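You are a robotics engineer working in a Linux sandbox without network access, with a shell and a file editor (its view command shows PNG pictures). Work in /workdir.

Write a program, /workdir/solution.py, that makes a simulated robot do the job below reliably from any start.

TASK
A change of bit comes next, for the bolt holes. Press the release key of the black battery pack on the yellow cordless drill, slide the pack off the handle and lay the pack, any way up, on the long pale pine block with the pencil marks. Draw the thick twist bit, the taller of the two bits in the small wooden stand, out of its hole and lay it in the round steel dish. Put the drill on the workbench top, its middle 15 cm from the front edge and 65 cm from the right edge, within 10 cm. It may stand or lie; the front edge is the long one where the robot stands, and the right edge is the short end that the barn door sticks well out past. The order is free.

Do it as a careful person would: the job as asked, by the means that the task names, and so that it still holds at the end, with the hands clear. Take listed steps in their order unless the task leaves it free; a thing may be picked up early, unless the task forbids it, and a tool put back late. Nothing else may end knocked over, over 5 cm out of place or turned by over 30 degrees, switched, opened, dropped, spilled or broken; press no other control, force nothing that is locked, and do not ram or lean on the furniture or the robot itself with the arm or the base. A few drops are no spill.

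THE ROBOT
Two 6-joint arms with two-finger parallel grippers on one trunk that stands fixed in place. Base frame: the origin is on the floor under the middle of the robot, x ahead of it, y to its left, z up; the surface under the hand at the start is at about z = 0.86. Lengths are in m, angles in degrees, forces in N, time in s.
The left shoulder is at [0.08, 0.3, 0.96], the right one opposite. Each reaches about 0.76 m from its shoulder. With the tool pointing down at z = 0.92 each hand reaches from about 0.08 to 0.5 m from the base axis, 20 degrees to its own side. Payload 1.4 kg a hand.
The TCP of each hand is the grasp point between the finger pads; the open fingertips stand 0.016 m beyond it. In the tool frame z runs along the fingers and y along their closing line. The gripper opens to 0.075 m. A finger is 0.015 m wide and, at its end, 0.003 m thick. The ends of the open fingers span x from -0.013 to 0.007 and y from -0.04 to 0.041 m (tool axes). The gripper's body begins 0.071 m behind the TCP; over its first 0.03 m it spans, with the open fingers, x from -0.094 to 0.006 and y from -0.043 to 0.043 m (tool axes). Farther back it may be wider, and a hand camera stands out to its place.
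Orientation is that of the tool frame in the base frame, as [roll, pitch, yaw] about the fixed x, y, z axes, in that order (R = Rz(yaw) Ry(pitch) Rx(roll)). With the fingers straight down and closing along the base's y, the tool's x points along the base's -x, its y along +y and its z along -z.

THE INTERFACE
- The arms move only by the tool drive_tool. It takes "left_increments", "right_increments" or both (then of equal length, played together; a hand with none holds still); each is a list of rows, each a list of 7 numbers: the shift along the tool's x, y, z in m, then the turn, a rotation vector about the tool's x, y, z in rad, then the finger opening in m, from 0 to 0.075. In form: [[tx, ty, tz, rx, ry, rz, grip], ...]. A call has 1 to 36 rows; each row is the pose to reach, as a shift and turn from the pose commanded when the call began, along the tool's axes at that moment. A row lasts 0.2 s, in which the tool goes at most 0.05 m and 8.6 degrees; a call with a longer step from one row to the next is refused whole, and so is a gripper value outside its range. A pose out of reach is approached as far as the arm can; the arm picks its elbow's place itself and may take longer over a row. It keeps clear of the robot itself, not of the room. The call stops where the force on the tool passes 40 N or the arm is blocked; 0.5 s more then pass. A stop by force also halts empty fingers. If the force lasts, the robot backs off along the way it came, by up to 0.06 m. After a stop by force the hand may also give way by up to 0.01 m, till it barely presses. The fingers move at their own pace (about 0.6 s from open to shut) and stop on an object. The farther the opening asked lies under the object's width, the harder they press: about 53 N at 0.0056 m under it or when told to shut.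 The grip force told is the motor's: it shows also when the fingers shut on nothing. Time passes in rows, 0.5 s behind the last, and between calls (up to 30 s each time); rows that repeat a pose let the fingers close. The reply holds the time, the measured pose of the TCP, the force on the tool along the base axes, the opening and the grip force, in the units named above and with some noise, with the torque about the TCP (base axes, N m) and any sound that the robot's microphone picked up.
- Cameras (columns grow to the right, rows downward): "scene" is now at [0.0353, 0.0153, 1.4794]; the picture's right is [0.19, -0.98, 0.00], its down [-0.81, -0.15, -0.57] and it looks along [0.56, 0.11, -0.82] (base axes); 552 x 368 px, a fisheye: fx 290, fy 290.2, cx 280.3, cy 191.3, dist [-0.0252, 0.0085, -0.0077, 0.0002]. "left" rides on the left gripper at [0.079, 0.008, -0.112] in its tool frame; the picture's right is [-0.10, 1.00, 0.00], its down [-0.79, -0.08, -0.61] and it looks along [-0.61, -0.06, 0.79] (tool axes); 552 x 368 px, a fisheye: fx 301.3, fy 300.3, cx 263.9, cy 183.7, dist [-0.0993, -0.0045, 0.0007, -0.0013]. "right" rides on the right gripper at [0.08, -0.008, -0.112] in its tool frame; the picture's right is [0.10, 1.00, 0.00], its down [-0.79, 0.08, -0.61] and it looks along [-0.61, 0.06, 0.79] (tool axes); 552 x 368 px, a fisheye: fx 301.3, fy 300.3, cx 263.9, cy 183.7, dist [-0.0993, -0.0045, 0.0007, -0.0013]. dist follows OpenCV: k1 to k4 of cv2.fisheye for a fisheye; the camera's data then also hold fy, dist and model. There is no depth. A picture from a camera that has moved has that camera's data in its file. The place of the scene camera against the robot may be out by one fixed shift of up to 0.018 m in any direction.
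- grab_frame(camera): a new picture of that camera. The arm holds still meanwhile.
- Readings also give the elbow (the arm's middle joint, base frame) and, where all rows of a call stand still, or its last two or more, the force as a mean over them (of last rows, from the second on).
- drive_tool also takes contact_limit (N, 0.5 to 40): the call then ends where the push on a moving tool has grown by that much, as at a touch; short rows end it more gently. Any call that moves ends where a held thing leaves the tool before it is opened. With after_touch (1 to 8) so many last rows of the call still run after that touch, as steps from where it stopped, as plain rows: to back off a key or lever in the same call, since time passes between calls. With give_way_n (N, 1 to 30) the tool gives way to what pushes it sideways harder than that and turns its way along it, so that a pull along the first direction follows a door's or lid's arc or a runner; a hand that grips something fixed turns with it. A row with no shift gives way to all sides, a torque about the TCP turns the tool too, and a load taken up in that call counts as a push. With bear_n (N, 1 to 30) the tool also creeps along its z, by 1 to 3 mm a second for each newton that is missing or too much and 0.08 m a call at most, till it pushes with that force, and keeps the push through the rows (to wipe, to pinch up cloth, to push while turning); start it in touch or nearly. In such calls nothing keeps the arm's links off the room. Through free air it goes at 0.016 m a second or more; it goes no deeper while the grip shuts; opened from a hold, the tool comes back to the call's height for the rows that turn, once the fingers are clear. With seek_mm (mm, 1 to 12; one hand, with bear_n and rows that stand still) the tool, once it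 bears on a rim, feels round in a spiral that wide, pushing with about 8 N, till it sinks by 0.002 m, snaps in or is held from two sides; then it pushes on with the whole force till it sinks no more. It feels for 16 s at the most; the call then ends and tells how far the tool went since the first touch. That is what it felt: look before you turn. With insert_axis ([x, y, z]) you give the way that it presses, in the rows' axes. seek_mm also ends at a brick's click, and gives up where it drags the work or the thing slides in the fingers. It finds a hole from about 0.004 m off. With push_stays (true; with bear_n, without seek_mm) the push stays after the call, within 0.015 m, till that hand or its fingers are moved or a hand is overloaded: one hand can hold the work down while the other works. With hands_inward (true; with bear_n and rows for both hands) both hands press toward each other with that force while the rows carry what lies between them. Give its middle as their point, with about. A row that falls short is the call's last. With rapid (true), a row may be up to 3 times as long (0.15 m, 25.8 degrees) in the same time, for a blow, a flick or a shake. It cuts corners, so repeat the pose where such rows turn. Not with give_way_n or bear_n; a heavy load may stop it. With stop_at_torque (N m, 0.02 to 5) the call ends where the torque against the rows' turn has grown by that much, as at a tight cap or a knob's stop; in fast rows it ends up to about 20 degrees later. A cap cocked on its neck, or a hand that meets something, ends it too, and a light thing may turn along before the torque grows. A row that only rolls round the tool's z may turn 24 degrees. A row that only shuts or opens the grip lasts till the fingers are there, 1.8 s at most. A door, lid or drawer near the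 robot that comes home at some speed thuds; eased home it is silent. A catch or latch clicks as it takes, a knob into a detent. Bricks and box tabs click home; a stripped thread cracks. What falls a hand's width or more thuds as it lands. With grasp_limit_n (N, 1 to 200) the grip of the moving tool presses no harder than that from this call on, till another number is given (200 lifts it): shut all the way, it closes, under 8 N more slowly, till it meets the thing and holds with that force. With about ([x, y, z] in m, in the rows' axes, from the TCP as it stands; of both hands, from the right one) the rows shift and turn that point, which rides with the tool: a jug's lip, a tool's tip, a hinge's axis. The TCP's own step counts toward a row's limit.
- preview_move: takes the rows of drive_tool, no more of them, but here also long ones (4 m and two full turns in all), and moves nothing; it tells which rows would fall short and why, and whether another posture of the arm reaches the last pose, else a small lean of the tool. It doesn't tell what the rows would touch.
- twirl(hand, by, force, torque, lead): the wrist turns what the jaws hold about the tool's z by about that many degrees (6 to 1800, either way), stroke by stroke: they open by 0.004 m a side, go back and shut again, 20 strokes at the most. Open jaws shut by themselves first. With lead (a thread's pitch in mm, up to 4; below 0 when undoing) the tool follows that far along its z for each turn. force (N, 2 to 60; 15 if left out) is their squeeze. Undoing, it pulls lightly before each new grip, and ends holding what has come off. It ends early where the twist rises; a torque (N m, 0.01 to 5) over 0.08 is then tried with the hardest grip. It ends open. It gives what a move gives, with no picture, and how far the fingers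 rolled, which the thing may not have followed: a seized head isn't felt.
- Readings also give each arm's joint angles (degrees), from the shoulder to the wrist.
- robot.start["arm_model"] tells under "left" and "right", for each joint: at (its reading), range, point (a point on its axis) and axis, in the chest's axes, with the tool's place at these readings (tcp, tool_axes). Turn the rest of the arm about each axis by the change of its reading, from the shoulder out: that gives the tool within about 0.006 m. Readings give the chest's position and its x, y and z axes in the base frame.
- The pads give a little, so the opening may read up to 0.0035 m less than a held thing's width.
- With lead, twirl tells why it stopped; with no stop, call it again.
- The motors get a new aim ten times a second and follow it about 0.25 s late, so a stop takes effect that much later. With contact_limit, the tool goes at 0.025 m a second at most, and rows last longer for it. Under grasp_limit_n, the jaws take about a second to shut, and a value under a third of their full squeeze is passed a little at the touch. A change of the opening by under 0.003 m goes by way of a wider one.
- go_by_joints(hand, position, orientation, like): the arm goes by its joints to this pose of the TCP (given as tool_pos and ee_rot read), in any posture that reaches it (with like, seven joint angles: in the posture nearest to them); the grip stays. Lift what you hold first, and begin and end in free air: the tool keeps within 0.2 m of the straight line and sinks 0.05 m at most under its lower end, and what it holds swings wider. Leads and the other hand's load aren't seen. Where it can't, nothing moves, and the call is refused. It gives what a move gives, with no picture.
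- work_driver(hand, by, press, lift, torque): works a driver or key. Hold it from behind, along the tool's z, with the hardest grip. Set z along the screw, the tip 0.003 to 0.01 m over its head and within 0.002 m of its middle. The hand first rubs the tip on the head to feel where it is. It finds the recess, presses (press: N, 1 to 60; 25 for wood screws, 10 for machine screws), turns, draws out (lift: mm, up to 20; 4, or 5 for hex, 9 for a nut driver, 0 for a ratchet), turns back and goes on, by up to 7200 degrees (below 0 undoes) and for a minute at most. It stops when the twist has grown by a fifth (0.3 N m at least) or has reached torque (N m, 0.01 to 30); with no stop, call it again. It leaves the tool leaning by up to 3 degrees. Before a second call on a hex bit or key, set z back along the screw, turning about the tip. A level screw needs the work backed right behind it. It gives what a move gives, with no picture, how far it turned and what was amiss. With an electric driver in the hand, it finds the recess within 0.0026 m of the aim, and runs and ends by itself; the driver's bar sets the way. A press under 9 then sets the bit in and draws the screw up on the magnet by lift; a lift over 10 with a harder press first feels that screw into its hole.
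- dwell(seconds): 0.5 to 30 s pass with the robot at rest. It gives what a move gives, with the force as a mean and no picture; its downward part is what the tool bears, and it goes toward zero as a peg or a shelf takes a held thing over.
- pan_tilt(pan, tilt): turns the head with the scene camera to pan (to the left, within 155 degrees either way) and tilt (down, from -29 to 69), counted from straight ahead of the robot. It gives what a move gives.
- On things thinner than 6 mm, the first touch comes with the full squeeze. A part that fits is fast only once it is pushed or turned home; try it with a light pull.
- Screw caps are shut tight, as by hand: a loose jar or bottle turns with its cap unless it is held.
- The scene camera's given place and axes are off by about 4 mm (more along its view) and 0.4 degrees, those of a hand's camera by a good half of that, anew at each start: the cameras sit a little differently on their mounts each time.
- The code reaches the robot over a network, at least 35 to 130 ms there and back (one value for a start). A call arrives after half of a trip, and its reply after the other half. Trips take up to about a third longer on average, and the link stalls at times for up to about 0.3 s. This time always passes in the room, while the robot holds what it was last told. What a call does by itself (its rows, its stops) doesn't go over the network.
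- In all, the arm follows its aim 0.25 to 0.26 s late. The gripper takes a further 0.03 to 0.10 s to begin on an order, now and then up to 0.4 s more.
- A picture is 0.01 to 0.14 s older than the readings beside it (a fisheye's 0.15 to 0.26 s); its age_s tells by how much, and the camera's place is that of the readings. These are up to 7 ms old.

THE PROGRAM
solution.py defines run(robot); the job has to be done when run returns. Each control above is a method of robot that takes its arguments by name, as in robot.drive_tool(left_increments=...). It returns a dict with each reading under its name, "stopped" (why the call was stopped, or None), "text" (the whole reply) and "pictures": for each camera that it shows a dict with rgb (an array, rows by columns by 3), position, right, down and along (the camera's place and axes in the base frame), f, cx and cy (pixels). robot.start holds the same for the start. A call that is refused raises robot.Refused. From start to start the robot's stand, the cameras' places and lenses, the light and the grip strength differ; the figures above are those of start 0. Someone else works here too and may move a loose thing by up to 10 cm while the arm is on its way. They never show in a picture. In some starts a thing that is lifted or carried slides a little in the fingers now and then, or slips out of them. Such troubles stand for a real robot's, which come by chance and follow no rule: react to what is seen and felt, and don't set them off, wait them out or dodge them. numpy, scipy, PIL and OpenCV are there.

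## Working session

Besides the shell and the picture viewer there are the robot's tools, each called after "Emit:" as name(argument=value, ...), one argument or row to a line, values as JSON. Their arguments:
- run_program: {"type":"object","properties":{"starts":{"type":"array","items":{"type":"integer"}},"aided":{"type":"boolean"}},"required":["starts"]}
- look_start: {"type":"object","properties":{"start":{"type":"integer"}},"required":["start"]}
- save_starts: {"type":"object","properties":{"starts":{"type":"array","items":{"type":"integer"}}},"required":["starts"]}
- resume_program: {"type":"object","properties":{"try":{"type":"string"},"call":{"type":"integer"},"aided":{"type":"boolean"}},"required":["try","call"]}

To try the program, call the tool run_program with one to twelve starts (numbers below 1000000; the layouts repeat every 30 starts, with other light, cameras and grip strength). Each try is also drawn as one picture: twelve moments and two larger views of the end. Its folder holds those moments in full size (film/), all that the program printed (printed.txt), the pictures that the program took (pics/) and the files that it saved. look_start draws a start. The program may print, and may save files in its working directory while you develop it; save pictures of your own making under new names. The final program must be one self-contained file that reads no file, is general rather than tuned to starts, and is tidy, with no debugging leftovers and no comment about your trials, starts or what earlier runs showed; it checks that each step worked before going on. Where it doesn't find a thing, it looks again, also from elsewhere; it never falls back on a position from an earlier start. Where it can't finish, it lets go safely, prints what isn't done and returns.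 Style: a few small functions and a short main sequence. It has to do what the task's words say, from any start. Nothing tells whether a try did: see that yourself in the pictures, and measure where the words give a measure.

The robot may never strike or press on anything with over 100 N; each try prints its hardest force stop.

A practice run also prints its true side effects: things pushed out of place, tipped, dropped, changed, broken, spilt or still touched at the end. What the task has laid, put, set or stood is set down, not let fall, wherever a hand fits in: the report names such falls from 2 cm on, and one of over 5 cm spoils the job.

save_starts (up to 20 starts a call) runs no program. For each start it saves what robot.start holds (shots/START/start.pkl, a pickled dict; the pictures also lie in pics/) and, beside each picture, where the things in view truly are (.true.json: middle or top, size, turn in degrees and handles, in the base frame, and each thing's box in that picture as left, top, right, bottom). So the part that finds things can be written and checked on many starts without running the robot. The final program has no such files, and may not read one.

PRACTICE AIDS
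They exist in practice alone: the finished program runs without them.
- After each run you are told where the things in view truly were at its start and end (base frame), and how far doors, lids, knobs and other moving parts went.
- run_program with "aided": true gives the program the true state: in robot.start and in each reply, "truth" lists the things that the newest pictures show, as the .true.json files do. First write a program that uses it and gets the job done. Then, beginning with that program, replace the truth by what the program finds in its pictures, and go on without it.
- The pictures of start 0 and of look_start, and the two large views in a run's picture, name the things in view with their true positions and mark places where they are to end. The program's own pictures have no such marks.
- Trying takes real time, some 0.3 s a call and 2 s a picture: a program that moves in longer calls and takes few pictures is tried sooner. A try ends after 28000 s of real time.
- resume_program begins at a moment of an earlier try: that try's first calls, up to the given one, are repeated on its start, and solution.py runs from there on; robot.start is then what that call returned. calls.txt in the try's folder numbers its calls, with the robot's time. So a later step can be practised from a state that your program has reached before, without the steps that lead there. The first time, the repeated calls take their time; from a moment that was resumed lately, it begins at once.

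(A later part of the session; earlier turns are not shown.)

Emit:
run_program(
  starts=[12,13,24],
  aided=true,
)

```text
start 12: the program ran to its end; ended at 380 s after 205 calls; force stops 0; side effects: twist bit was dropped, not set down; 3/8 inch twist bit was let fall 9 cm into its place; picture: runs/033_start12/film.png
truly, at the start (base frame, m): cordless drill middle [0.72, 0.125, 0.918], turned -180.0 degrees; black battery pack middle [0.72, 0.249, 0.924], turned -180.0 degrees; pine test block middle [0.51, 0.39, 0.879], turned -90.0 degrees; 3/8 inch twist bit middle [0.58, -0.062, 0.933], turned 180.0 degrees; steel parts dish middle [0.535, -0.259, 0.88], turned 180.0 degrees; workbench top top [0.695, 0.39, 0.86], turned -180.0 degrees; bit stand middle [0.58, -0.11, 0.877], turned -90.0 degrees; 1/8 inch pilot bit middle [0.58, -0.11, 0.915], turned 180.0 degrees; hex bolt middle [0.682, -0.288, 0.888], turned -163.0 degrees; hex bolt middle [0.702, -0.223, 0.866], turned -109.0 degrees; hex bolt middle [0.703, -0.171, 0.866], turned 83.0 degrees; hex nut middle [0.738, -0.282, 0.864], turned 180.0 degrees; hex bolt middle [0.702, -0.104, 0.866], turned -143.0 degrees; hex nut middle [0.751, -0.194, 0.864], turned -134.0 degrees; hex nut middle [0.768, -0.219, 0.864], turned -157.0 degrees; flat washer middle [0.778, -0.161, 0.861], turned -125.0 degrees
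truly, at the end (base frame, m): cordless drill middle [0.539, 0.113, 0.918], turned 175.0 degrees; black battery pack middle [0.513, 0.39, 0.954], turned 166.0 degrees; pine test block middle [0.51, 0.39, 0.879], turned -90.0 degrees; 3/8 inch twist bit middle [0.538, -0.246, 0.887], turned 61.0 degrees; steel parts dish middle [0.542, -0.261, 0.88], turned -180.0 degrees; workbench top top [0.695, 0.39, 0.86], turned -180.0 degrees; black battery pack release key middle [0.507, 0.367, 0.999], turned to -0.0 degrees (shut 0.0, open 9.0)
truly, parts that move: black battery pack release key turns from 0 (shut) to 9 (open) degrees: -0 at the start, -0 to 9 on the way, -0 at the end; drill gear slider slides from 0 (shut) to 12 (open) mm: -0 at the start, -0 to -0 on the way, -0 at the end; drill clutch collar turns from 0 (shut) to 240 (open) degrees: 0 at the start, 0 to 0 on the way, 0 at the end; drill chuck turns from 0 (shut) to 360 (open) degrees: 0 at the start, 0 to 0 on the way, 0 at the end; chuck sleeve turns from 0 (shut) to 180 (open) degrees: 0 at the start, 0 to 0 on the way, 0 at the end; drill direction switch slides from -5 (shut) to 5 (open) mm: 5 at the start, 5 to 5 on the way, 5 at the end; drill trigger slides from 0 (shut) to 9 (open) mm: -0 at the start, -0 to -0 on the way, -0 at the end
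Drop planned bit 0.026
Slid only
Drop planned bit 0.383
Setback: dev drop
Drop planned pack 0.107
Setback: dev drop
All done.

start 13: the program ran to its end; ended at 368 s after 197 calls; force stops 0; side effects: twist bit was dropped, not set down; 3/8 inch twist bit was let fall 6 cm into its place; picture: runs/033_start13/film.png
truly, at the start (base frame, m): cordless drill middle [0.67, 0.075, 0.918], turned -180.0 degrees; black battery pack middle [0.67, 0.199, 0.924], turned -180.0 degrees; pine test block middle [0.46, 0.34, 0.879], turned -90.0 degrees; 3/8 inch twist bit middle [0.53, -0.112, 0.933], turned 180.0 degrees; steel parts dish middle [0.485, -0.309, 0.88], turned 180.0 degrees; workbench top top [0.645, 0.34, 0.86], turned -180.0 degrees; bit stand middle [0.53, -0.16, 0.877], turned -90.0 degrees; 1/8 inch pilot bit middle [0.53, -0.16, 0.915], turned 180.0 degrees; black battery pack release key middle [0.67, 0.177, 0.97], turned to -0.0 degrees (shut 0.0, open 9.0); hex bolt middle [0.632, -0.338, 0.888], turned -163.0 degrees; drill trigger middle [0.67, 0.062, 0.935], slid to -0.0 (shut 0.0, open 0.009); drill direction switch middle [0.665, 0.039, 0.923], slid to 0.005 (shut -0.005, open 0.005); hex bolt middle [0.652, -0.273, 0.866], turned -109.0 degrees; hex bolt middle [0.653, -0.221, 0.866], turned 83.0 degrees; drill clutch collar middle [0.67, 0.003, 0.992], turned to 0.0 degrees (shut 0.0, open 240.0); hex bolt middle [0.652, -0.154, 0.866], turned -143.0 degrees
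truly, at the end (base frame, m): cordless drill middle [0.507, 0.056, 0.918], turned 165.0 degrees; black battery pack middle [0.456, 0.339, 0.954], turned 150.0 degrees; pine test block middle [0.46, 0.34, 0.879], turned -90.0 degrees; 3/8 inch twist bit middle [0.486, -0.317, 0.886], turned -12.0 degrees; steel parts dish middle [0.486, -0.307, 0.88], turned 180.0 degrees; workbench top top [0.645, 0.34, 0.86], turned -180.0 degrees; black battery pack release key middle [0.445, 0.319, 0.999], turned to -0.0 degrees (shut 0.0, open 9.0)
truly, parts that move: black battery pack release key turns from 0 (shut) to 9 (open) degrees: -0 at the start, -0 to 9 on the way, -0 at the end; drill trigger slides from 0 (shut) to 9 (open) mm: -0 at the start, -0 to -0 on the way, -0 at the end; drill direction switch slides from -5 (shut) to 5 (open) mm: 5 at the start, 5 to 5 on the way, 5 at the end; drill clutch collar turns from 0 (shut) to 240 (open) degrees: 0 at the start, 0 to 0 on the way, 0 at the end; drill gear slider slides from 0 (shut) to 12 (open) mm: -0 at the start, -0 to -0 on the way, -0 at the end; drill chuck turns from 0 (shut) to 360 (open) degrees: 0 at the start, 0 to 0 on the way, 0 at the end; chuck sleeve turns from 0 (shut) to 180 (open) degrees: 0 at the start, 0 to 0 on the way, 0 at the end
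Drop planned bit 0.035
Slid only
Drop planned bit 0.361
Setback: dev drop
Drop planned pack 0.085
Setback: dev drop
All done.

start 24: the program ran to its end; ended at 385 s after 196 calls; force stops 0; side effects: twist bit was dropped, not set down; 3/8 inch twist bit was let fall 7 cm into its place; picture: runs/033_start24/film.png
truly, at the start (base frame, m): cordless drill middle [0.62, -0.025, 0.918], turned -180.0 degrees; black battery pack middle [0.62, 0.099, 0.924], turned -180.0 degrees; pine test block middle [0.41, 0.24, 0.879], turned -90.0 degrees; 3/8 inch twist bit middle [0.48, -0.212, 0.933], turned 180.0 degrees; steel parts dish middle [0.435, -0.409, 0.88], turned 180.0 degrees; workbench top top [0.595, 0.24, 0.86], turned -180.0 degrees; bit stand middle [0.48, -0.26, 0.877], turned -90.0 degrees; 9/16 inch spanner middle [0.665, 0.395, 0.864], turned -172.0 degrees; hex bolt middle [0.603, -0.321, 0.866], turned 83.0 degrees; hex bolt middle [0.602, -0.254, 0.866], turned -143.0 degrees; hex bolt middle [0.582, -0.438, 0.888], turned -163.0 degrees; hex nut middle [0.651, -0.344, 0.864], turned -134.0 degrees; drill gear slider middle [0.62, -0.133, 0.916], slid to -0.0 (shut 0.0, open 0.012); lag screw middle [0.718, 0.327, 0.866], turned -93.0 degrees; lag screw middle [0.718, 0.297, 0.866], turned -91.0 degrees; hex nut middle [0.668, -0.369, 0.864], turned -157.0 degrees
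truly, at the end (base frame, m): cordless drill middle [0.465, -0.054, 0.918], turned 153.0 degrees; black battery pack middle [0.409, 0.238, 0.954], turned 154.0 degrees; pine test block middle [0.41, 0.24, 0.879], turned -90.0 degrees; 3/8 inch twist bit middle [0.417, -0.383, 0.887], turned -177.0 degrees; steel parts dish middle [0.422, -0.397, 0.88], turned 170.0 degrees; workbench top top [0.595, 0.24, 0.86], turned -180.0 degrees; black battery pack release key middle [0.398, 0.217, 0.999], turned to -0.0 degrees (shut 0.0, open 9.0); 1/8 inch pilot bit middle [0.48, -0.257, 0.915], turned -178.0 degrees; safety goggles middle [0.42, 0.84, 0.897], turned -80.0 degrees; bit stand middle [0.48, -0.257, 0.877], turned -88.0 degrees; hex bolt middle [0.582, -0.438, 0.888], turned -163.0 degrees; chuck sleeve middle [0.431, -0.119, 1.031], turned to 0.0 degrees (shut 0.0, open 180.0); drill chuck middle [0.431, -0.119, 1.03], turned to 0.0 degrees (shut 0.0, open 360.0); 35 mm Forstner bit middle [0.431, -0.119, 1.074], turned 153.0 degrees; drill clutch collar middle [0.431, -0.119, 0.991], turned to 0.0 degrees (shut 0.0, open 240.0); hex bolt middle [0.602, -0.373, 0.866], turned -109.0 degrees
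truly, parts that move: drill gear slider slides from 0 (shut) to 12 (open) mm: -0 at the start, -0 to -0 on the way, -0 at the end; drill clutch collar turns from 0 (shut) to 240 (open) degrees: 0 at the start, 0 to 0 on the way, 0 at the end; black battery pack release key turns from 0 (shut) to 9 (open) degrees: -0 at the start, -0 to 9 on the way, -0 at the end; drill chuck turns from 0 (shut) to 360 (open) degrees: 0 at the start, 0 to 0 on the way, 0 at the end; chuck sleeve turns from 0 (shut) to 180 (open) degrees: 0 at the start, 0 to 0 on the way, 0 at the end; drill direction switch slides from -5 (shut) to 5 (open) mm: 5 at the start, 5 to 5 on the way, 5 at the end; drill trigger slides from 0 (shut) to 9 (open) mm: -0 at the start, -0 to -0 on the way, -0 at the end
Drop planned bit 0.039
Slid only
Drop planned bit 0.416
Setback: dev drop
Drop planned pack 0.106
Setback: dev drop
All done.
```

```bash
cd /workdir && wc -l src/* && cat dev/mk.sh && cat dev/c.sh && ls
```

```text
   76 src/a_geom.py
  203 src/b_shapes.py
  302 src/c_vision.py
  236 src/d_arm.py
  208 src/e_shop.py
  325 src/f_task.py
   83 src/z_dev.py
 1433 total
#!/bin/bash
# mk.sh ['DEV dict'] | final
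cd /workdir
if [ "$1" = final ]; then python3 - <<'PY'
import glob,re
s='\n\n\n'.join(open(f).read().strip('\n') for f in sorted(glob.glob('src/[a-y]_*.py')))+'\n'
open('solution.py','w').write(''.join(l for l in s.splitlines(True) if not l.rstrip().endswith('# dev')))
PY
else (for f in src/[a-y]_*.py src/z_dev.py; do cat $f; echo; done; echo "DEV.update(${1:-dict()})") > solution.py; fi
python3 -c "import ast;ast.parse(open('solution.py').read())"
#!/bin/bash
# c.sh RUN START from to : very compact trace (only lines where something changes)
awk -v a="$3" -v b="$4" '$0~a{f=1} f{print} f&&$0~b{exit}' /workdir/runs/$(printf %03d $1)_start$2/trace.txt | grep -v "find \(pine\|drill\|bit stand\|bench\|dish\)\|dish filled\|track \|find [a-z ]*$" | sed 's/ f\[0 0 0\]//; s/  */ /g; s/\b0\.\([0-9]\)/.\1/g; s/ F\[[^]]*\]//' | cut -c1-${W:-130} | grep -v "^#.* o[0-9.]*$"
dev
pics
runs
shots
solution.py
src
start0
```

```bash
cd /workdir && cat src/f_task.py
```

```text
# ---------------------------------------------------------------- taking and laying down

STANDOFF = 0.11
HOVER = 0.025 * Z
SET_ON = shift(0.012 * Z)

# A way to hold a thing: tool poses in the thing's frame to choose from, the opening on the way there,
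# the least and most opening when it is held, and the small moves that ease the open fingers on.
Grip = collections.namedtuple("Grip", "grasps opening widths easing", defaults=[()])


def best(options, what):
    """The option with the highest merit (its first entry), without the merit."""
    merit, *option = max(options, key=score_of, default=[-np.inf])
    print("best", what, round(merit, 1))  # dev
    if merit < -60:
        raise Trouble(f"there is no safe way to {what}")
    return option


def need(*things):
    for thing in things:
        if thing.pose is None:
            raise Trouble(f"the {thing.name} was not found")


def grasp_options(shop, arm, thing, grip, force=NO_FORCE, crowd=None):
    """(merit, grasp) for each of the grip's grasps that is in reach, the best first."""
    options = [(shop.merit(arm, [arm.before(thing.pose @ grasp, by) for by in (0, 0.04, STANDOFF)], grip.opening, force, crowd), grasp)
               for grasp in grip.grasps if arm.margin(thing.pose @ grasp) > 3]
    return sorted((option for option in options if np.isfinite(option[0])), key=score_of, reverse=True)


def take(shop, arm, thing, grip, grasp):
    """Closes in on the grasp, looking twice on the way, and grips."""
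    print("take", thing.name, arm.side, grasp.round(2)[:3].tolist())  # dev
    arm.grip = arm.gape = grip.opening
    shop.travel(arm, arm.before(thing.pose @ grasp, STANDOFF))
    for doubt, by in ((1, 0.05), (0.4, 0.04)):
        moved = not isinstance(thing, Part) and track(shop.scene_view(), thing)
        if moved or not shop.sight(arm, thing, doubt):
            raise Trouble(f"the {thing.name} is not where it was")
        arm.line(arm.before(thing.pose @ grasp, by))
        arm.settle()
    arm.line(thing.pose @ grasp, pace=0.008)
    arm.settle()
    for move in grip.easing:
        arm.line(arm.goal @ move, pace=0.005)
    shop.hand_view(arm)  # dev
    if not pinch(arm, *grip.widths):
        raise Trouble(f"the {arm.side} hand missed its grip on the {thing.name}")
    arm.relax()


def pinch(arm, least, most):
    """Shuts the fingers, anew and less deep if their tips catch on something wider; tells whether the width is right."""
    shut = max(least - FULL_SQUEEZE, 0)
    arm.set_grip(shut)
    for _ in range(2):
        if arm.opening > most:
            arm.set_grip(arm.gape)
            arm.line(backed(arm.goal, 0.004), pace=0.005)
            arm.settle(0.002)
            arm.set_grip(shut)
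    return least < arm.opening < most


def pick_up(shop, arm, part, grips, weight=NO_FORCE):
    """Lifts a part that lies loose, holding it as nearly over its middle as there is room to."""
    need(part)
    options = [(merit - 200 * norm((part.pose @ grasp - part.pose)[:2, 3]), grip, grasp)
               for grip in grips for merit, grasp in grasp_options(shop, arm, part, grip, weight)]
    take(shop, arm, part, *best(options, f"pick up the {part.name}"))
    arm.take_up(part, inv(arm.pose) @ part.pose)
    arm.line(shift(0.03 * Z) @ arm.before(arm.goal, -0.03 * arm.goal[2, 2]), weight, pace=0.008)


def handiest(shop, arm, places):
    """Of these poses for the held thing, the one to which the hand can bring it best, near the first if it can."""
    options = []
    for pose in places:
        end = pose @ inv(arm.hold)
        merit = shop.merit(arm, [end, shift(0.06 * Z) @ end, backed(end, 0.07)], arm.gape, arm.force)
        if np.isfinite(merit):
            turning = (2 + 3 * norm(arm.force)) * norm(step_between(arm.goal, end)[3:])
            options.append((merit - 20 * end[2, 2] - turning - 200 * distance(pose, places[0]), pose))
    return best(options, f"lay the {arm.held.name} down")[0]


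def bring_over(shop, arm, spots):
    """Brings the held thing to just over one of these level spots, with one of its sides down."""
    thing = arm.held
    sides = [turn(X, angle) for angle in (0, 90, 180, 270)] + [turn(Y, 90), turn(Y, -90)]
    rests = [turn(Z, yaw) @ side for side in sides if np.ptp(thing.corners(side)[:, 2]) < 0.12 for yaw in range(0, 360, 15)]
    end = handiest(shop, arm, [thing.resting(rest, spot) for spot in spots for rest in rests]) @ inv(arm.hold)
    shop.travel(arm, shift(HOVER) @ end, 0.015)
    arm.settle(0.005, np.inf)


def set_down(arm):
    """Lowers the held thing, and lets what is under it take its weight before the fingers open."""
    arm.line(shift(-HOVER) @ arm.goal, NO_FORCE, pace=0.005)
    release(arm)


def release(arm):
    """Opens the fingers without a jerk and draws the hand back."""
    arm.relax()
    arm.give_up()
    arm.set_grip(arm.gape)
    arm.line(backed(arm.goal, 0.07), pace=0.01)


# ---------------------------------------------------------------- the bit

SEATED_BIT_GRIP = Grip([BIT_SEAT @ shift(0.01 * Z) @ turn(Z, yaw) @ turn(Y, -70) @ DOWN for yaw in range(0, 360, 10)],
                       0.034, (0.005, 0.012))
LYING_BIT_GRIP = Grip([backed(shift(along * Z) @ turn(Z, roll) @ turn(X, -90) @ turn(Z, yaw) @ turn(Y, lean) @ DOWN, 0.012)
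                       for along in (0, -0.02, 0.02) for roll in (0, -15, 15) for yaw in (-90, 90) for lean in range(-40, 41, 10)],
                      0.034, (0.005, 0.012), [SET_ON])


def draw_bit(shop, arm):
    """Draws the thick bit straight up out of the stand."""
    stand, bit = shop.stand, shop.bit
    need(stand)
    take(shop, arm, stand, SEATED_BIT_GRIP, *best(grasp_options(shop, arm, stand, SEATED_BIT_GRIP), "take the bit"))
    bit.last_pose = stand.pose @ BIT_SEAT
    hold = inv(arm.pose) @ bit.last_pose
    arm.line(shift(0.065 * Z) @ arm.goal, pace=0.005)
    bit.set_seated(False)
    arm.take_up(bit, hold)


def move_bit(shop):
    dish, arm = shop.dish, shop.right
    need(dish)
    if shop.bit.seated:
        draw_bit(shop, arm)
    else:
        pick_up(shop, arm, shop.bit, [LYING_BIT_GRIP])
    lying = [shift(0.034 * Z) @ turn(Z, yaw) @ turn(X, 85) @ turn(Z, roll) for yaw in range(0, 360, 15) for roll in range(0, 360, 10)]
    for _ in range(3):
        inside = inv(dish.pose) @ handiest(shop, arm, [dish.pose @ pose for pose in lying])
        shop.travel(arm, backed(shift(0.02 * Z) @ dish.pose @ inside @ inv(arm.hold), 0.08))
        if shop.sight(arm, dish):
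            arm.line(shift(0.04 * Z) @ dish.pose @ inside @ inv(arm.hold))
            arm.settle()
            if shop.sight(arm, dish, 0.4):
                arm.line(dish.pose @ inside @ inv(arm.hold), pace=0.006)
                arm.settle()
                shop.hand_view(arm)  # dev
                return release(arm)
        if not track(shop.hand_view(arm), dish):
            track(shop.scene_view(), dish)
    raise Trouble("the dish is not where it was")


# ---------------------------------------------------------------- the drill

def handle_grasp(lean, swing):
    """A tool pose in the drill's frame, across the handle and clear of the trigger, with the camera toward the head."""
    return backed(shift([0, 0.023 + 0.0008 * swing, 0.038]) @ turn(Y, lean) @ turn(X, swing) @ DOWN @ turn(Z, -90), 0.004)


def key_grasp(lean, flip=0):
    """A tool pose in the drill's frame that pinches the pack's free end, with one finger on the release key."""
    return backed(shift([0, 0.125, 0.111]) @ turn(Y, lean) @ DOWN @ turn(Z, flip), 0.008)


HANDLE_GRIP = Grip([handle_grasp(lean, swing) for lean in range(-180, 180, 5) for swing in (15, 20, 25)], 0.068, (0.03, 0.058))
KEY_GRIP = Grip([key_grasp(lean, flip) for lean in range(-110, 111, 5) for flip in (0, 180)], WIDE, (0.044, 0.052))


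def drill_goal(shop):
    return place(shop.bench.pose, [0.15, 0.65, 0])


def drill_is_placed(shop):
    return shop.drill.pose is not None and norm((place(shop.drill.pose, DRILL_MIDDLE) - drill_goal(shop))[:2]) < 0.08


def drill_places(shop):
    """(merit, pose) of places for the drill near its goal, where both hands can work on it."""
    drill, places = shop.drill, []
    centred = shift(-place(drill.pose, DRILL_MIDDLE) * [1, 1, 0] - BENCH_Z * Z) @ drill.pose
    offsets = grid((-0.06, 0.07), (-0.06, 0.07), 0, 0.02)
    for offset, yaw in itertools.product(offsets[norm(offsets, axis=1) < 0.065], range(-36, 37, 6)):
        pose = shift(drill_goal(shop) + offset) @ turn(Z, yaw) @ centred
        swept = np.vstack([drill.corners(on_way)[::5] for on_way in straight(drill.pose, pose, 0.05)])
        room = min((thing.gap(swept).min() for thing in shop.standing() if thing is not drill), default=1)
        reach = min(shop.right.margin(pose @ handle_grasp(-60, 20)), shop.left.margin(pose @ shift(0.1 * Z) @ key_grasp(-40)))
        places.append((0.5 * np.clip(reach, -20, 35) - 1000 * max(0.04 - room, 0) - 200 * norm(offset), pose))
    return places


def move_drill(shop):
    """Slides the drill to its goal, with the hand bearing as much of its weight as the outstretched arm can."""
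    need(shop.drill)
    drill, relief, places = shop.drill, 7 * Z, drill_places(shop)
    grasps = [(arm, *option) for arm in shop.arms for option in grasp_options(shop, arm, drill, HANDLE_GRIP, relief)[:3]]
    arm, grasp, pose = best([(merit + worth + min(arm.margin(backed(pose @ grasp, 0.06)) - 12, 0), arm, grasp, pose)
                             for arm, merit, grasp in grasps for worth, pose in places], "move the drill")
    print('place', (place(pose, DRILL_MIDDLE) - drill_goal(shop)).round(3), pose[:2, 0].round(2))  # dev
    take(shop, arm, drill, HANDLE_GRIP, grasp)
    arm.take_up(drill, inv(arm.pose) @ drill.pose)
    arm.line(arm.goal, relief)
    arm.line(pose @ inv(arm.hold), pace=0.008)
    release(arm)


# ---------------------------------------------------------------- the pack

SLIDE = 0.1
PACK_WEIGHT = 6.5 * Z
HARDEST_PULL = 25
PACK_GRIP = Grip([shift([x, -0.003, z]) @ turn(Y, lean) @ DOWN @ turn(Z, flip) for x in (-0.018, 0, 0.018)
                  for z in (-0.04, 0, 0.045) for lean in range(0, 360, 10) for flip in (0, 180)], WIDE, (0.035, 0.058))


def straddle_grip(side):
    """A grip across the pack's width, which barely fits: one finger goes down beside it, then the other is eased over."""
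    tops = [turn(Z, face) @ shift(0.022 * Y) @ turn(X, -90) @ turn(Z, flip) @ DOWN for face in (0, 180) for flip in (-90, 90)]
    tip = shift([0, WIDE / 2 * side, 0.017])
    grasps = [top @ shift([0, 0.044 * side, 0.012]) @ turn(X, 14 * side) @ turn(Y, lean) @ inv(tip)
              for top in tops for lean in range(-20, 21, 10)]
    easing = [shift(-0.018 * side * Y), tip @ turn(X, -16 * side) @ inv(tip), turn(Z, 6), turn(Z, -12), turn(Z, 6) @ SET_ON]
    return Grip(grasps, WIDE, (0.068, WIDE), easing)


def pull_pack(shop, puller):
    """One hand pinches the key and slides the pack off, while the other holds the drill."""
    drill, pack, holder = shop.drill, shop.pack, puller.partner
    need(drill)
    rail, options = drill.pose[:3, 2], []
    for merit, key in grasp_options(shop, puller, drill, KEY_GRIP, 15 * rail):
        if puller.margin(shift(SLIDE * rail) @ drill.pose @ key, PACK_WEIGHT) > 15:
            crowd = puller.balls(drill.pose @ key, 0.05)
            options += [(merit + worth, key, handle)
                        for worth, handle in grasp_options(shop, holder, drill, HANDLE_GRIP, -10 * rail, crowd)]
    key, handle = best(options, "take off the pack")
    take(shop, puller, drill, KEY_GRIP, key)
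    take(shop, holder, drill, HANDLE_GRIP, handle)
    holder.line(holder.goal, -rail * min(12, 0.07 / holder.give(rail)))
    puller.relax()
    pack.last_pose = drill.pose @ PACK_SEAT
    start, hold = puller.goal, inv(puller.pose) @ pack.last_pose
    while distance(start, puller.goal) < 0.015:
        if norm(puller.force) > HARDEST_PULL:
            raise Trouble("the pack does not come loose")
        puller.strain(rail, 0.012)
    puller.line(shift(SLIDE * rail) @ start, PACK_WEIGHT, pace=0.008)
    pack.set_seated(False)
    puller.take_up(pack, hold)


def move_pack(shop):
    block, arm = shop.block, shop.left
    need(block)
    if shop.pack.seated:
        pull_pack(shop, arm)
    else:
        pick_up(shop, arm, shop.pack, [PACK_GRIP, straddle_grip(1), straddle_grip(-1)], PACK_WEIGHT)
    for _ in range(3):
        bring_over(shop, arm, place(block.pose, [(x, 0, BLOCK_HEIGHT) for x in (0, -0.04, 0.04, -0.07, 0.07)]))
        if not track(shop.scene_view(), block):
            return set_down(arm)
    raise Trouble("the pine block is not where it was")


# ---------------------------------------------------------------- the whole job

TRIES = 5


def open_jobs(shop):
    """Looks over the bench; gives (what is amiss, the step that mends it) for all that is left to do."""
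    shop.survey()
    jobs = [(shop.bit_is_home(), "the thick bit is not in the dish", move_bit),
            (drill_is_placed(shop), "the drill is not at its place", move_drill),
            (shop.pack_is_home(), "the pack is not on the pine block", move_pack)]
    return [job for done, *job in jobs if not done]


def let_go(shop, arm):
    """Frees the hand, laying what it still carries on the nearest free spot of the bench."""
    if arm.is_empty:
        arm.give_up()
    if isinstance(arm.held, Part):
        spots = shop.spots_for(arm.held, 0.07)
        bring_over(shop, arm, spots[norm(spots - arm.pose[:3, 3] + 0.05 * X, axis=1).argsort()[:100:20]])
        set_down(arm)
    elif not shop.is_parked(arm):
        release(arm)


def rise(shop, arm):
    arm.line(shift(0.07 * Z) @ arm.goal, pace=0.03)


def attempt(shop, step, *arguments):
    """Runs a step; tells whether it went through."""
    try:
        step(shop, *arguments)
    except (Trouble, shop.robot.Refused) as why:
        print(f"Setback: {why}")
        return False
    return True


def with_each_hand(shop, *steps):
    for step, arm in itertools.product(steps, (shop.right, shop.left)):
        any(attempt(shop, step, arm) for _ in range(3))


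def run(robot):
    shop, tried = Shop(robot), []
    with_each_hand(shop, rise, Shop.park)
    jobs = open_jobs(shop)
    while steps := [step for _, step in jobs if tried.count(step) < TRIES]:
        tried.append(steps[0])
        attempt(shop, steps[0])
        with_each_hand(shop, let_go, Shop.park)
        jobs = open_jobs(shop)
    print("Not done: " + "; ".join(amiss for amiss, _ in jobs) if jobs else "All done.")
```

```bash
cd /workdir && cat src/e_shop.py
```

```text
# ---------------------------------------------------------------- the workplace

CLUTTER_HEIGHT = 0.02


class Shop:
    """Both arms and what is known about the things on the bench."""

    def __init__(self, robot):
        self.robot = robot
        self.left, self.right = self.arms = Arm(robot, "left"), Arm(robot, "right")
        self.left.partner, self.right.partner = self.right, self.left
        self.first_view = self.last_view = self.empty_dish = None
        self.bench = Thing("bench", BENCH, range(-20, 21, 2))
        self.block = Thing("pine block", BLOCK, range(0, 180, 10))
        self.drill = Thing("drill", DRILL, range(0, 360, 12), [turn(X, -1), turn(X, -90), turn(Y, 90), turn(Y, -90)])
        self.dish = Thing("dish", DISH, proof=0.38)
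        self.stand = Thing("bit stand", STAND, range(0, 360, 12), proof=0.36)
        leans = [turn(axis, angle) for axis in (X, Y) for angle in range(-75, 91, 15)]
        self.pack = Part("pack", PACK, range(0, 180, 12), leans, self.drill, SEATED_PACK, BLOCK_HEIGHT, LOOSE_PLAY)
        leans = [turn(X, 90 + angle) for angle in (0, 10, -10, 20, -20, 35, -35, 55, -55)]
        self.bit = Part("thick bit", BIT, range(0, 180, 5), leans, self.stand, SEATED_BIT, 0.028, ROD_PLAY)
        self.things = (self.block, self.drill, self.dish, self.stand, self.pack, self.bit)

    def standing(self):
        """The things whose place is known and that no hand holds."""
        return [thing for thing in self.things if thing.pose is not None and all(arm.held is not thing for arm in self.arms)]

    def gaps(self, balls, crowd=None):
        """How far each ball is from the bench, the things, and the balls of the crowd."""
        centres = balls[..., :3]
        gaps = [thing.gap(centres) for thing in self.standing()] + [centres[..., 2] - BENCH_Z]
        if crowd is not None:
            gaps.append((norm(centres[..., None, :] - crowd[:, :3], axis=-1) - crowd[:, 3]).min(-1) - 0.01)
        return np.min(gaps, axis=0) - balls[..., 3]

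    def merit(self, arm, poses, opening, force=NO_FORCE, crowd=None):
        """How good a run of poses is for the arm, in mm of room; -inf if it is out of reach."""
        margin = np.inf
        for pose in poses:
            margin = min(margin, arm.margin(pose, force))
            if margin < 3:
                return -np.inf
        balls = np.array([arm.balls(pose, opening) for pose in poses])
        wanted = np.where(balls[0, :, 3] < 0.01, 0.005, 0.025)
        return 0.5 * min(margin, 25) - 1000 * norm(np.maximum(wanted - self.gaps(balls, crowd).min(0), 0), 3)

    def travel(self, arm, pose, pace=0.04):
        """Takes the hand to the pose by the joints, over or round whatever is in the way."""
        if arm.margin(pose) < 0:
            raise Trouble(f"a pose is out of the {arm.side} hand's reach")
        crowd = arm.partner.bulk
        load, room = (np.zeros((0, 3)), 0.06) if arm.held is None else (arm.held.corners(arm.hold), 0.03)

        def gates(end):
            poses = [shift(up * Z) @ backed(end, back) for up in (0, 0.07, 0.16) for back in (0, 0.08)]
            return [end] + [gate for gate in poses[1:] if arm.margin(gate, arm.force) > 3]

        def cost(route):
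            balls = np.array([np.vstack([arm.balls(p, arm.opening), np.c_[place(p, load), 0 * load[:, 0]]]) for p in route])
            gaps = np.minimum(self.gaps(balls, crowd), balls[..., 2] - balls[..., 3] - BENCH_Z - CLUTTER_HEIGHT)
            wanted = [np.minimum(room, gaps[k] + 0.2 * norm((balls - balls[k])[..., :3], axis=2)) for k in (0, -1)]
            return len(route) + 1000 * np.maximum(np.minimum(*wanted) - gaps, 0).max()

        routes = [arm.by_joints([arm.goal, first, last, pose]) for first in gates(arm.goal) for last in gates(pose)]
        cheapest = (np.inf, None)
        for route in sorted(routes, key=len):
            if len(route) < cheapest[0]:
                cheapest = min(cheapest, (cost(route), route), key=score_of)
        arm.follow(cheapest[1], pace=pace)

    def is_parked(self, arm):
        return distance(arm.goal, arm.parking) < 0.05

    def park(self, arm):
        """Takes the hand out of the scene camera's way."""
        if not self.is_parked(arm):
            arm.trim = np.zeros(6)
            self.travel(arm, arm.parking)
            arm.set_error(0.5 * arm.error)

    def scene_view(self):
        view = View(self.robot.grab_frame(camera="scene")["pictures"]["scene"])
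        for arm in self.arms:
            view.hide_balls(arm.bulk)
            if arm.held is not None:
                view.hide(arm.held.corners(arm.pose @ arm.hold))
        return view

    def hand_view(self, arm, play=HAND_PLAY):
        arm.rest()
        view = View(self.robot.grab_frame(camera=arm.side)["pictures"][arm.side], play)
        view.camera = arm.pose @ inv(arm.read_pose()) @ view.camera
        for corners in hand_hulls(arm.opening):
            view.hide(place(arm.pose, corners))
        if arm.held is not None:
            view.hide(arm.held.corners(arm.pose @ arm.hold))
        view.hide_balls(arm.partner.bulk)
        return view

    def bench_spots(self, spacing=0.01):
        return place(self.bench.pose, grid((0.015, 0.48), (0.03, 1.2), 0, spacing))

    def spots_for(self, thing, room=0.005):
        """The spots of the bench that the other things leave free."""
        spots = self.bench_spots()
        for other in self.standing():
            if other is not thing:
                spots = spots[other.gap(spots + 0.02 * Z) > room]
        return spots

    def survey(self):
        """Finds everything anew with the scene camera, turning the head for another look if something is missing."""
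        for pan, tilt in ((0, 48), (14, 56), (-14, 42)):
            self.robot.pan_tilt(pan=pan, tilt=tilt)
            self.robot.dwell(seconds=0.5)
            self.last_view = view = self.scene_view()
            self.first_view = self.first_view or view
            self.pack.pose = self.bit.pose = None
            if self.bench.pose is not None or self.find_bench():
                found = [find(view, thing, self.spots_for(thing)) for thing in (self.block, self.drill, self.dish, self.stand)]
                found.append(self.is_seated(self.pack) or self.find_loose(self.pack))
                found.append(self.bit_is_home() or self.is_seated(self.bit) or self.find_loose(self.bit))
                if all(found):
                    return

    def find_bench(self):
        """Fits the bench among the places at which the wood ends just at its right edge."""
        view, middles = self.last_view, grid((0.45, 0.85), (0, 0.7), BENCH_Z, 0.015)
        edges = middles[:, None] + grid((-0.15, 0.16), (-0.03, 0.04), 0, 0.02) - BENCH_LENGTH / 2 * Y
        drop = view.tint(edges + 0.04 * Y, COLOURS.index("wood")) - view.tint(edges - 0.04 * Y, COLOURS.index("wood"))
        return drop.max() > 0.7 and find(view, self.bench, middles[drop > 0.8 * drop.max()] - BENCH_THICKNESS * Z)

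    def bit_is_home(self):
        """Whether the bit was laid down by hand, and the dish shows edges that it did not have when it was empty."""
        if self.dish.pose is None:
            return False
        inside = place(self.dish.pose, grid((-0.035, 0.036), (-0.035, 0.036), self.bit.level, 0.002))
        roughness = self.last_view.roughness(inside.reshape(36, 36, 3))
        if self.bit.last_pose is None:
            self.empty_dish = cv2.dilate(roughness, np.ones((5, 5)))
        print("dish filled", (roughness > self.empty_dish + 1).mean().round(2))  # dev
        return self.bit.laid and (roughness > self.empty_dish + 1).mean() > 0.05

    def pack_is_home(self):
        """Whether the pack was laid down by hand, and is seen on the block."""
        pack, block = self.pack, self.block
        return pack.laid and pack.pose is not None and block.pose is not None and block.is_under(pack.pose[:3, 3])

    def is_seated(self, part):
        view, pose = self.last_view, part.host.pose
        if part.last_pose is not None:
            note("seat", part.host, view, view.camera, pose is not None and view.likeness(part.showing, pose, view.camera))  # dev
            part.set_seated(not part.laid and pose is not None and view.likeness(part.showing, pose, view.camera) > 0.62)
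        return part.seated

    def find_loose(self, part):
        """Looks for a part in every way that it may lie or lean, ever farther from where it left the hand."""
        view = View(self.last_view.picture, earlier=self.first_view)
        for thing in {self.drill, self.pack if part is self.bit else self.dish} & set(self.standing()):
            for solid in thing.solids:
                view.hide(place(thing.pose, solid.corners))
        spots = self.bench_spots(0.007)
        away = norm((spots - part.last_pose[:3, 3])[:, :2], axis=1)
        borne = np.any([thing.is_under(spots) for thing in self.standing()], axis=0)
        for radius, most_slant, enough in ((0.05 * part.laid, 0.05, 0.6), (0.2, 1, 0.55), (2, 0.05, 0.7)):
            levels = spots[(away < radius) & ~borne], spots[(away < radius) & borne] + part.level * Z
            found = [search(view, part, rest, level, part.yaws) for rest in part.rests for level in levels
                     if len(level) and slant(rest) < most_slant]
            rated = [(0.4 + (likeness - 0.4) * view.fullness(part, pose) - self.oddness(part, pose), pose)
                     for likeness, pose in found if pose is not None]
            part.pose = max([(enough, None)] + rated, key=score_of)[1]
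            note("find", part, view, view.camera, *sorted(map(score_of, rated))[:-4:-1])  # dev
            if part.pose is not None:
                part.last_pose = part.pose
                return True
        return False

    def oddness(self, part, pose):
        """How unlikely it is that the part rests like this: inside something, or raised with nothing to bear it."""
        corners = part.corners(pose)
        if self.dish.pose is not None and self.dish.is_under(pose[:3, 3]):
            return 0.1 * slant(pose) + 3 * abs(pose[2, 3] - BENCH_Z - 0.03)
        points = np.linspace(corners, corners[::-1], 9)
        gap = min((thing.gap(points).min() for thing in self.standing()), default=1)
        raised = slant(pose) > 0.05 or corners[:, 2].min() > BENCH_Z + 0.01
        return 25 * max(-0.006 - gap, 0) + raised * (0.05 + 10 * max(gap - 0.008, 0))

    def sight(self, arm, thing, doubt=1.0):
        """Learns from the hand's camera where the hand is against the thing; False if the thing is not there."""
        view = self.hand_view(arm, doubt * HAND_PLAY)
        things = [thing] + [other for other in self.standing() if other is not thing]
        step, camera, poses = align(view, arm.pose, [(each, each.pose, ON_BENCH) for each in things],
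                                    np.geomspace(6, 1.3, 10), rough_nudge(view, arm.pose, things))
        if isinstance(thing, Part):
            view.camera, view.play = camera, FIXED
            for other, pose in zip(things[1:], poses[1:]):
                for solid in other.solids:
                    if solid.entry(place(inv(pose), camera[:3, 3]), thing.corners(inv(pose) @ thing.pose)).min() < 0.8:
                        view.hide(place(pose, solid.corners))
            poses[0] = refit(view, self.last_view, thing, doubt * thing.play)
        note("sight", thing, view, camera, view.support(thing, poses[0], camera), step, pose=poses[0])  # dev
        if view.support(thing, poses[0], camera) < thing.proof:
            thing.proof = max(thing.proof - 0.05, 0.23)      # less will do once it has been found anew from afar
            return False
        thing.pose = poses[0]
        arm.set_error(step_between(arm.read_pose(), nudge(arm.pose, step)))
        return True
```

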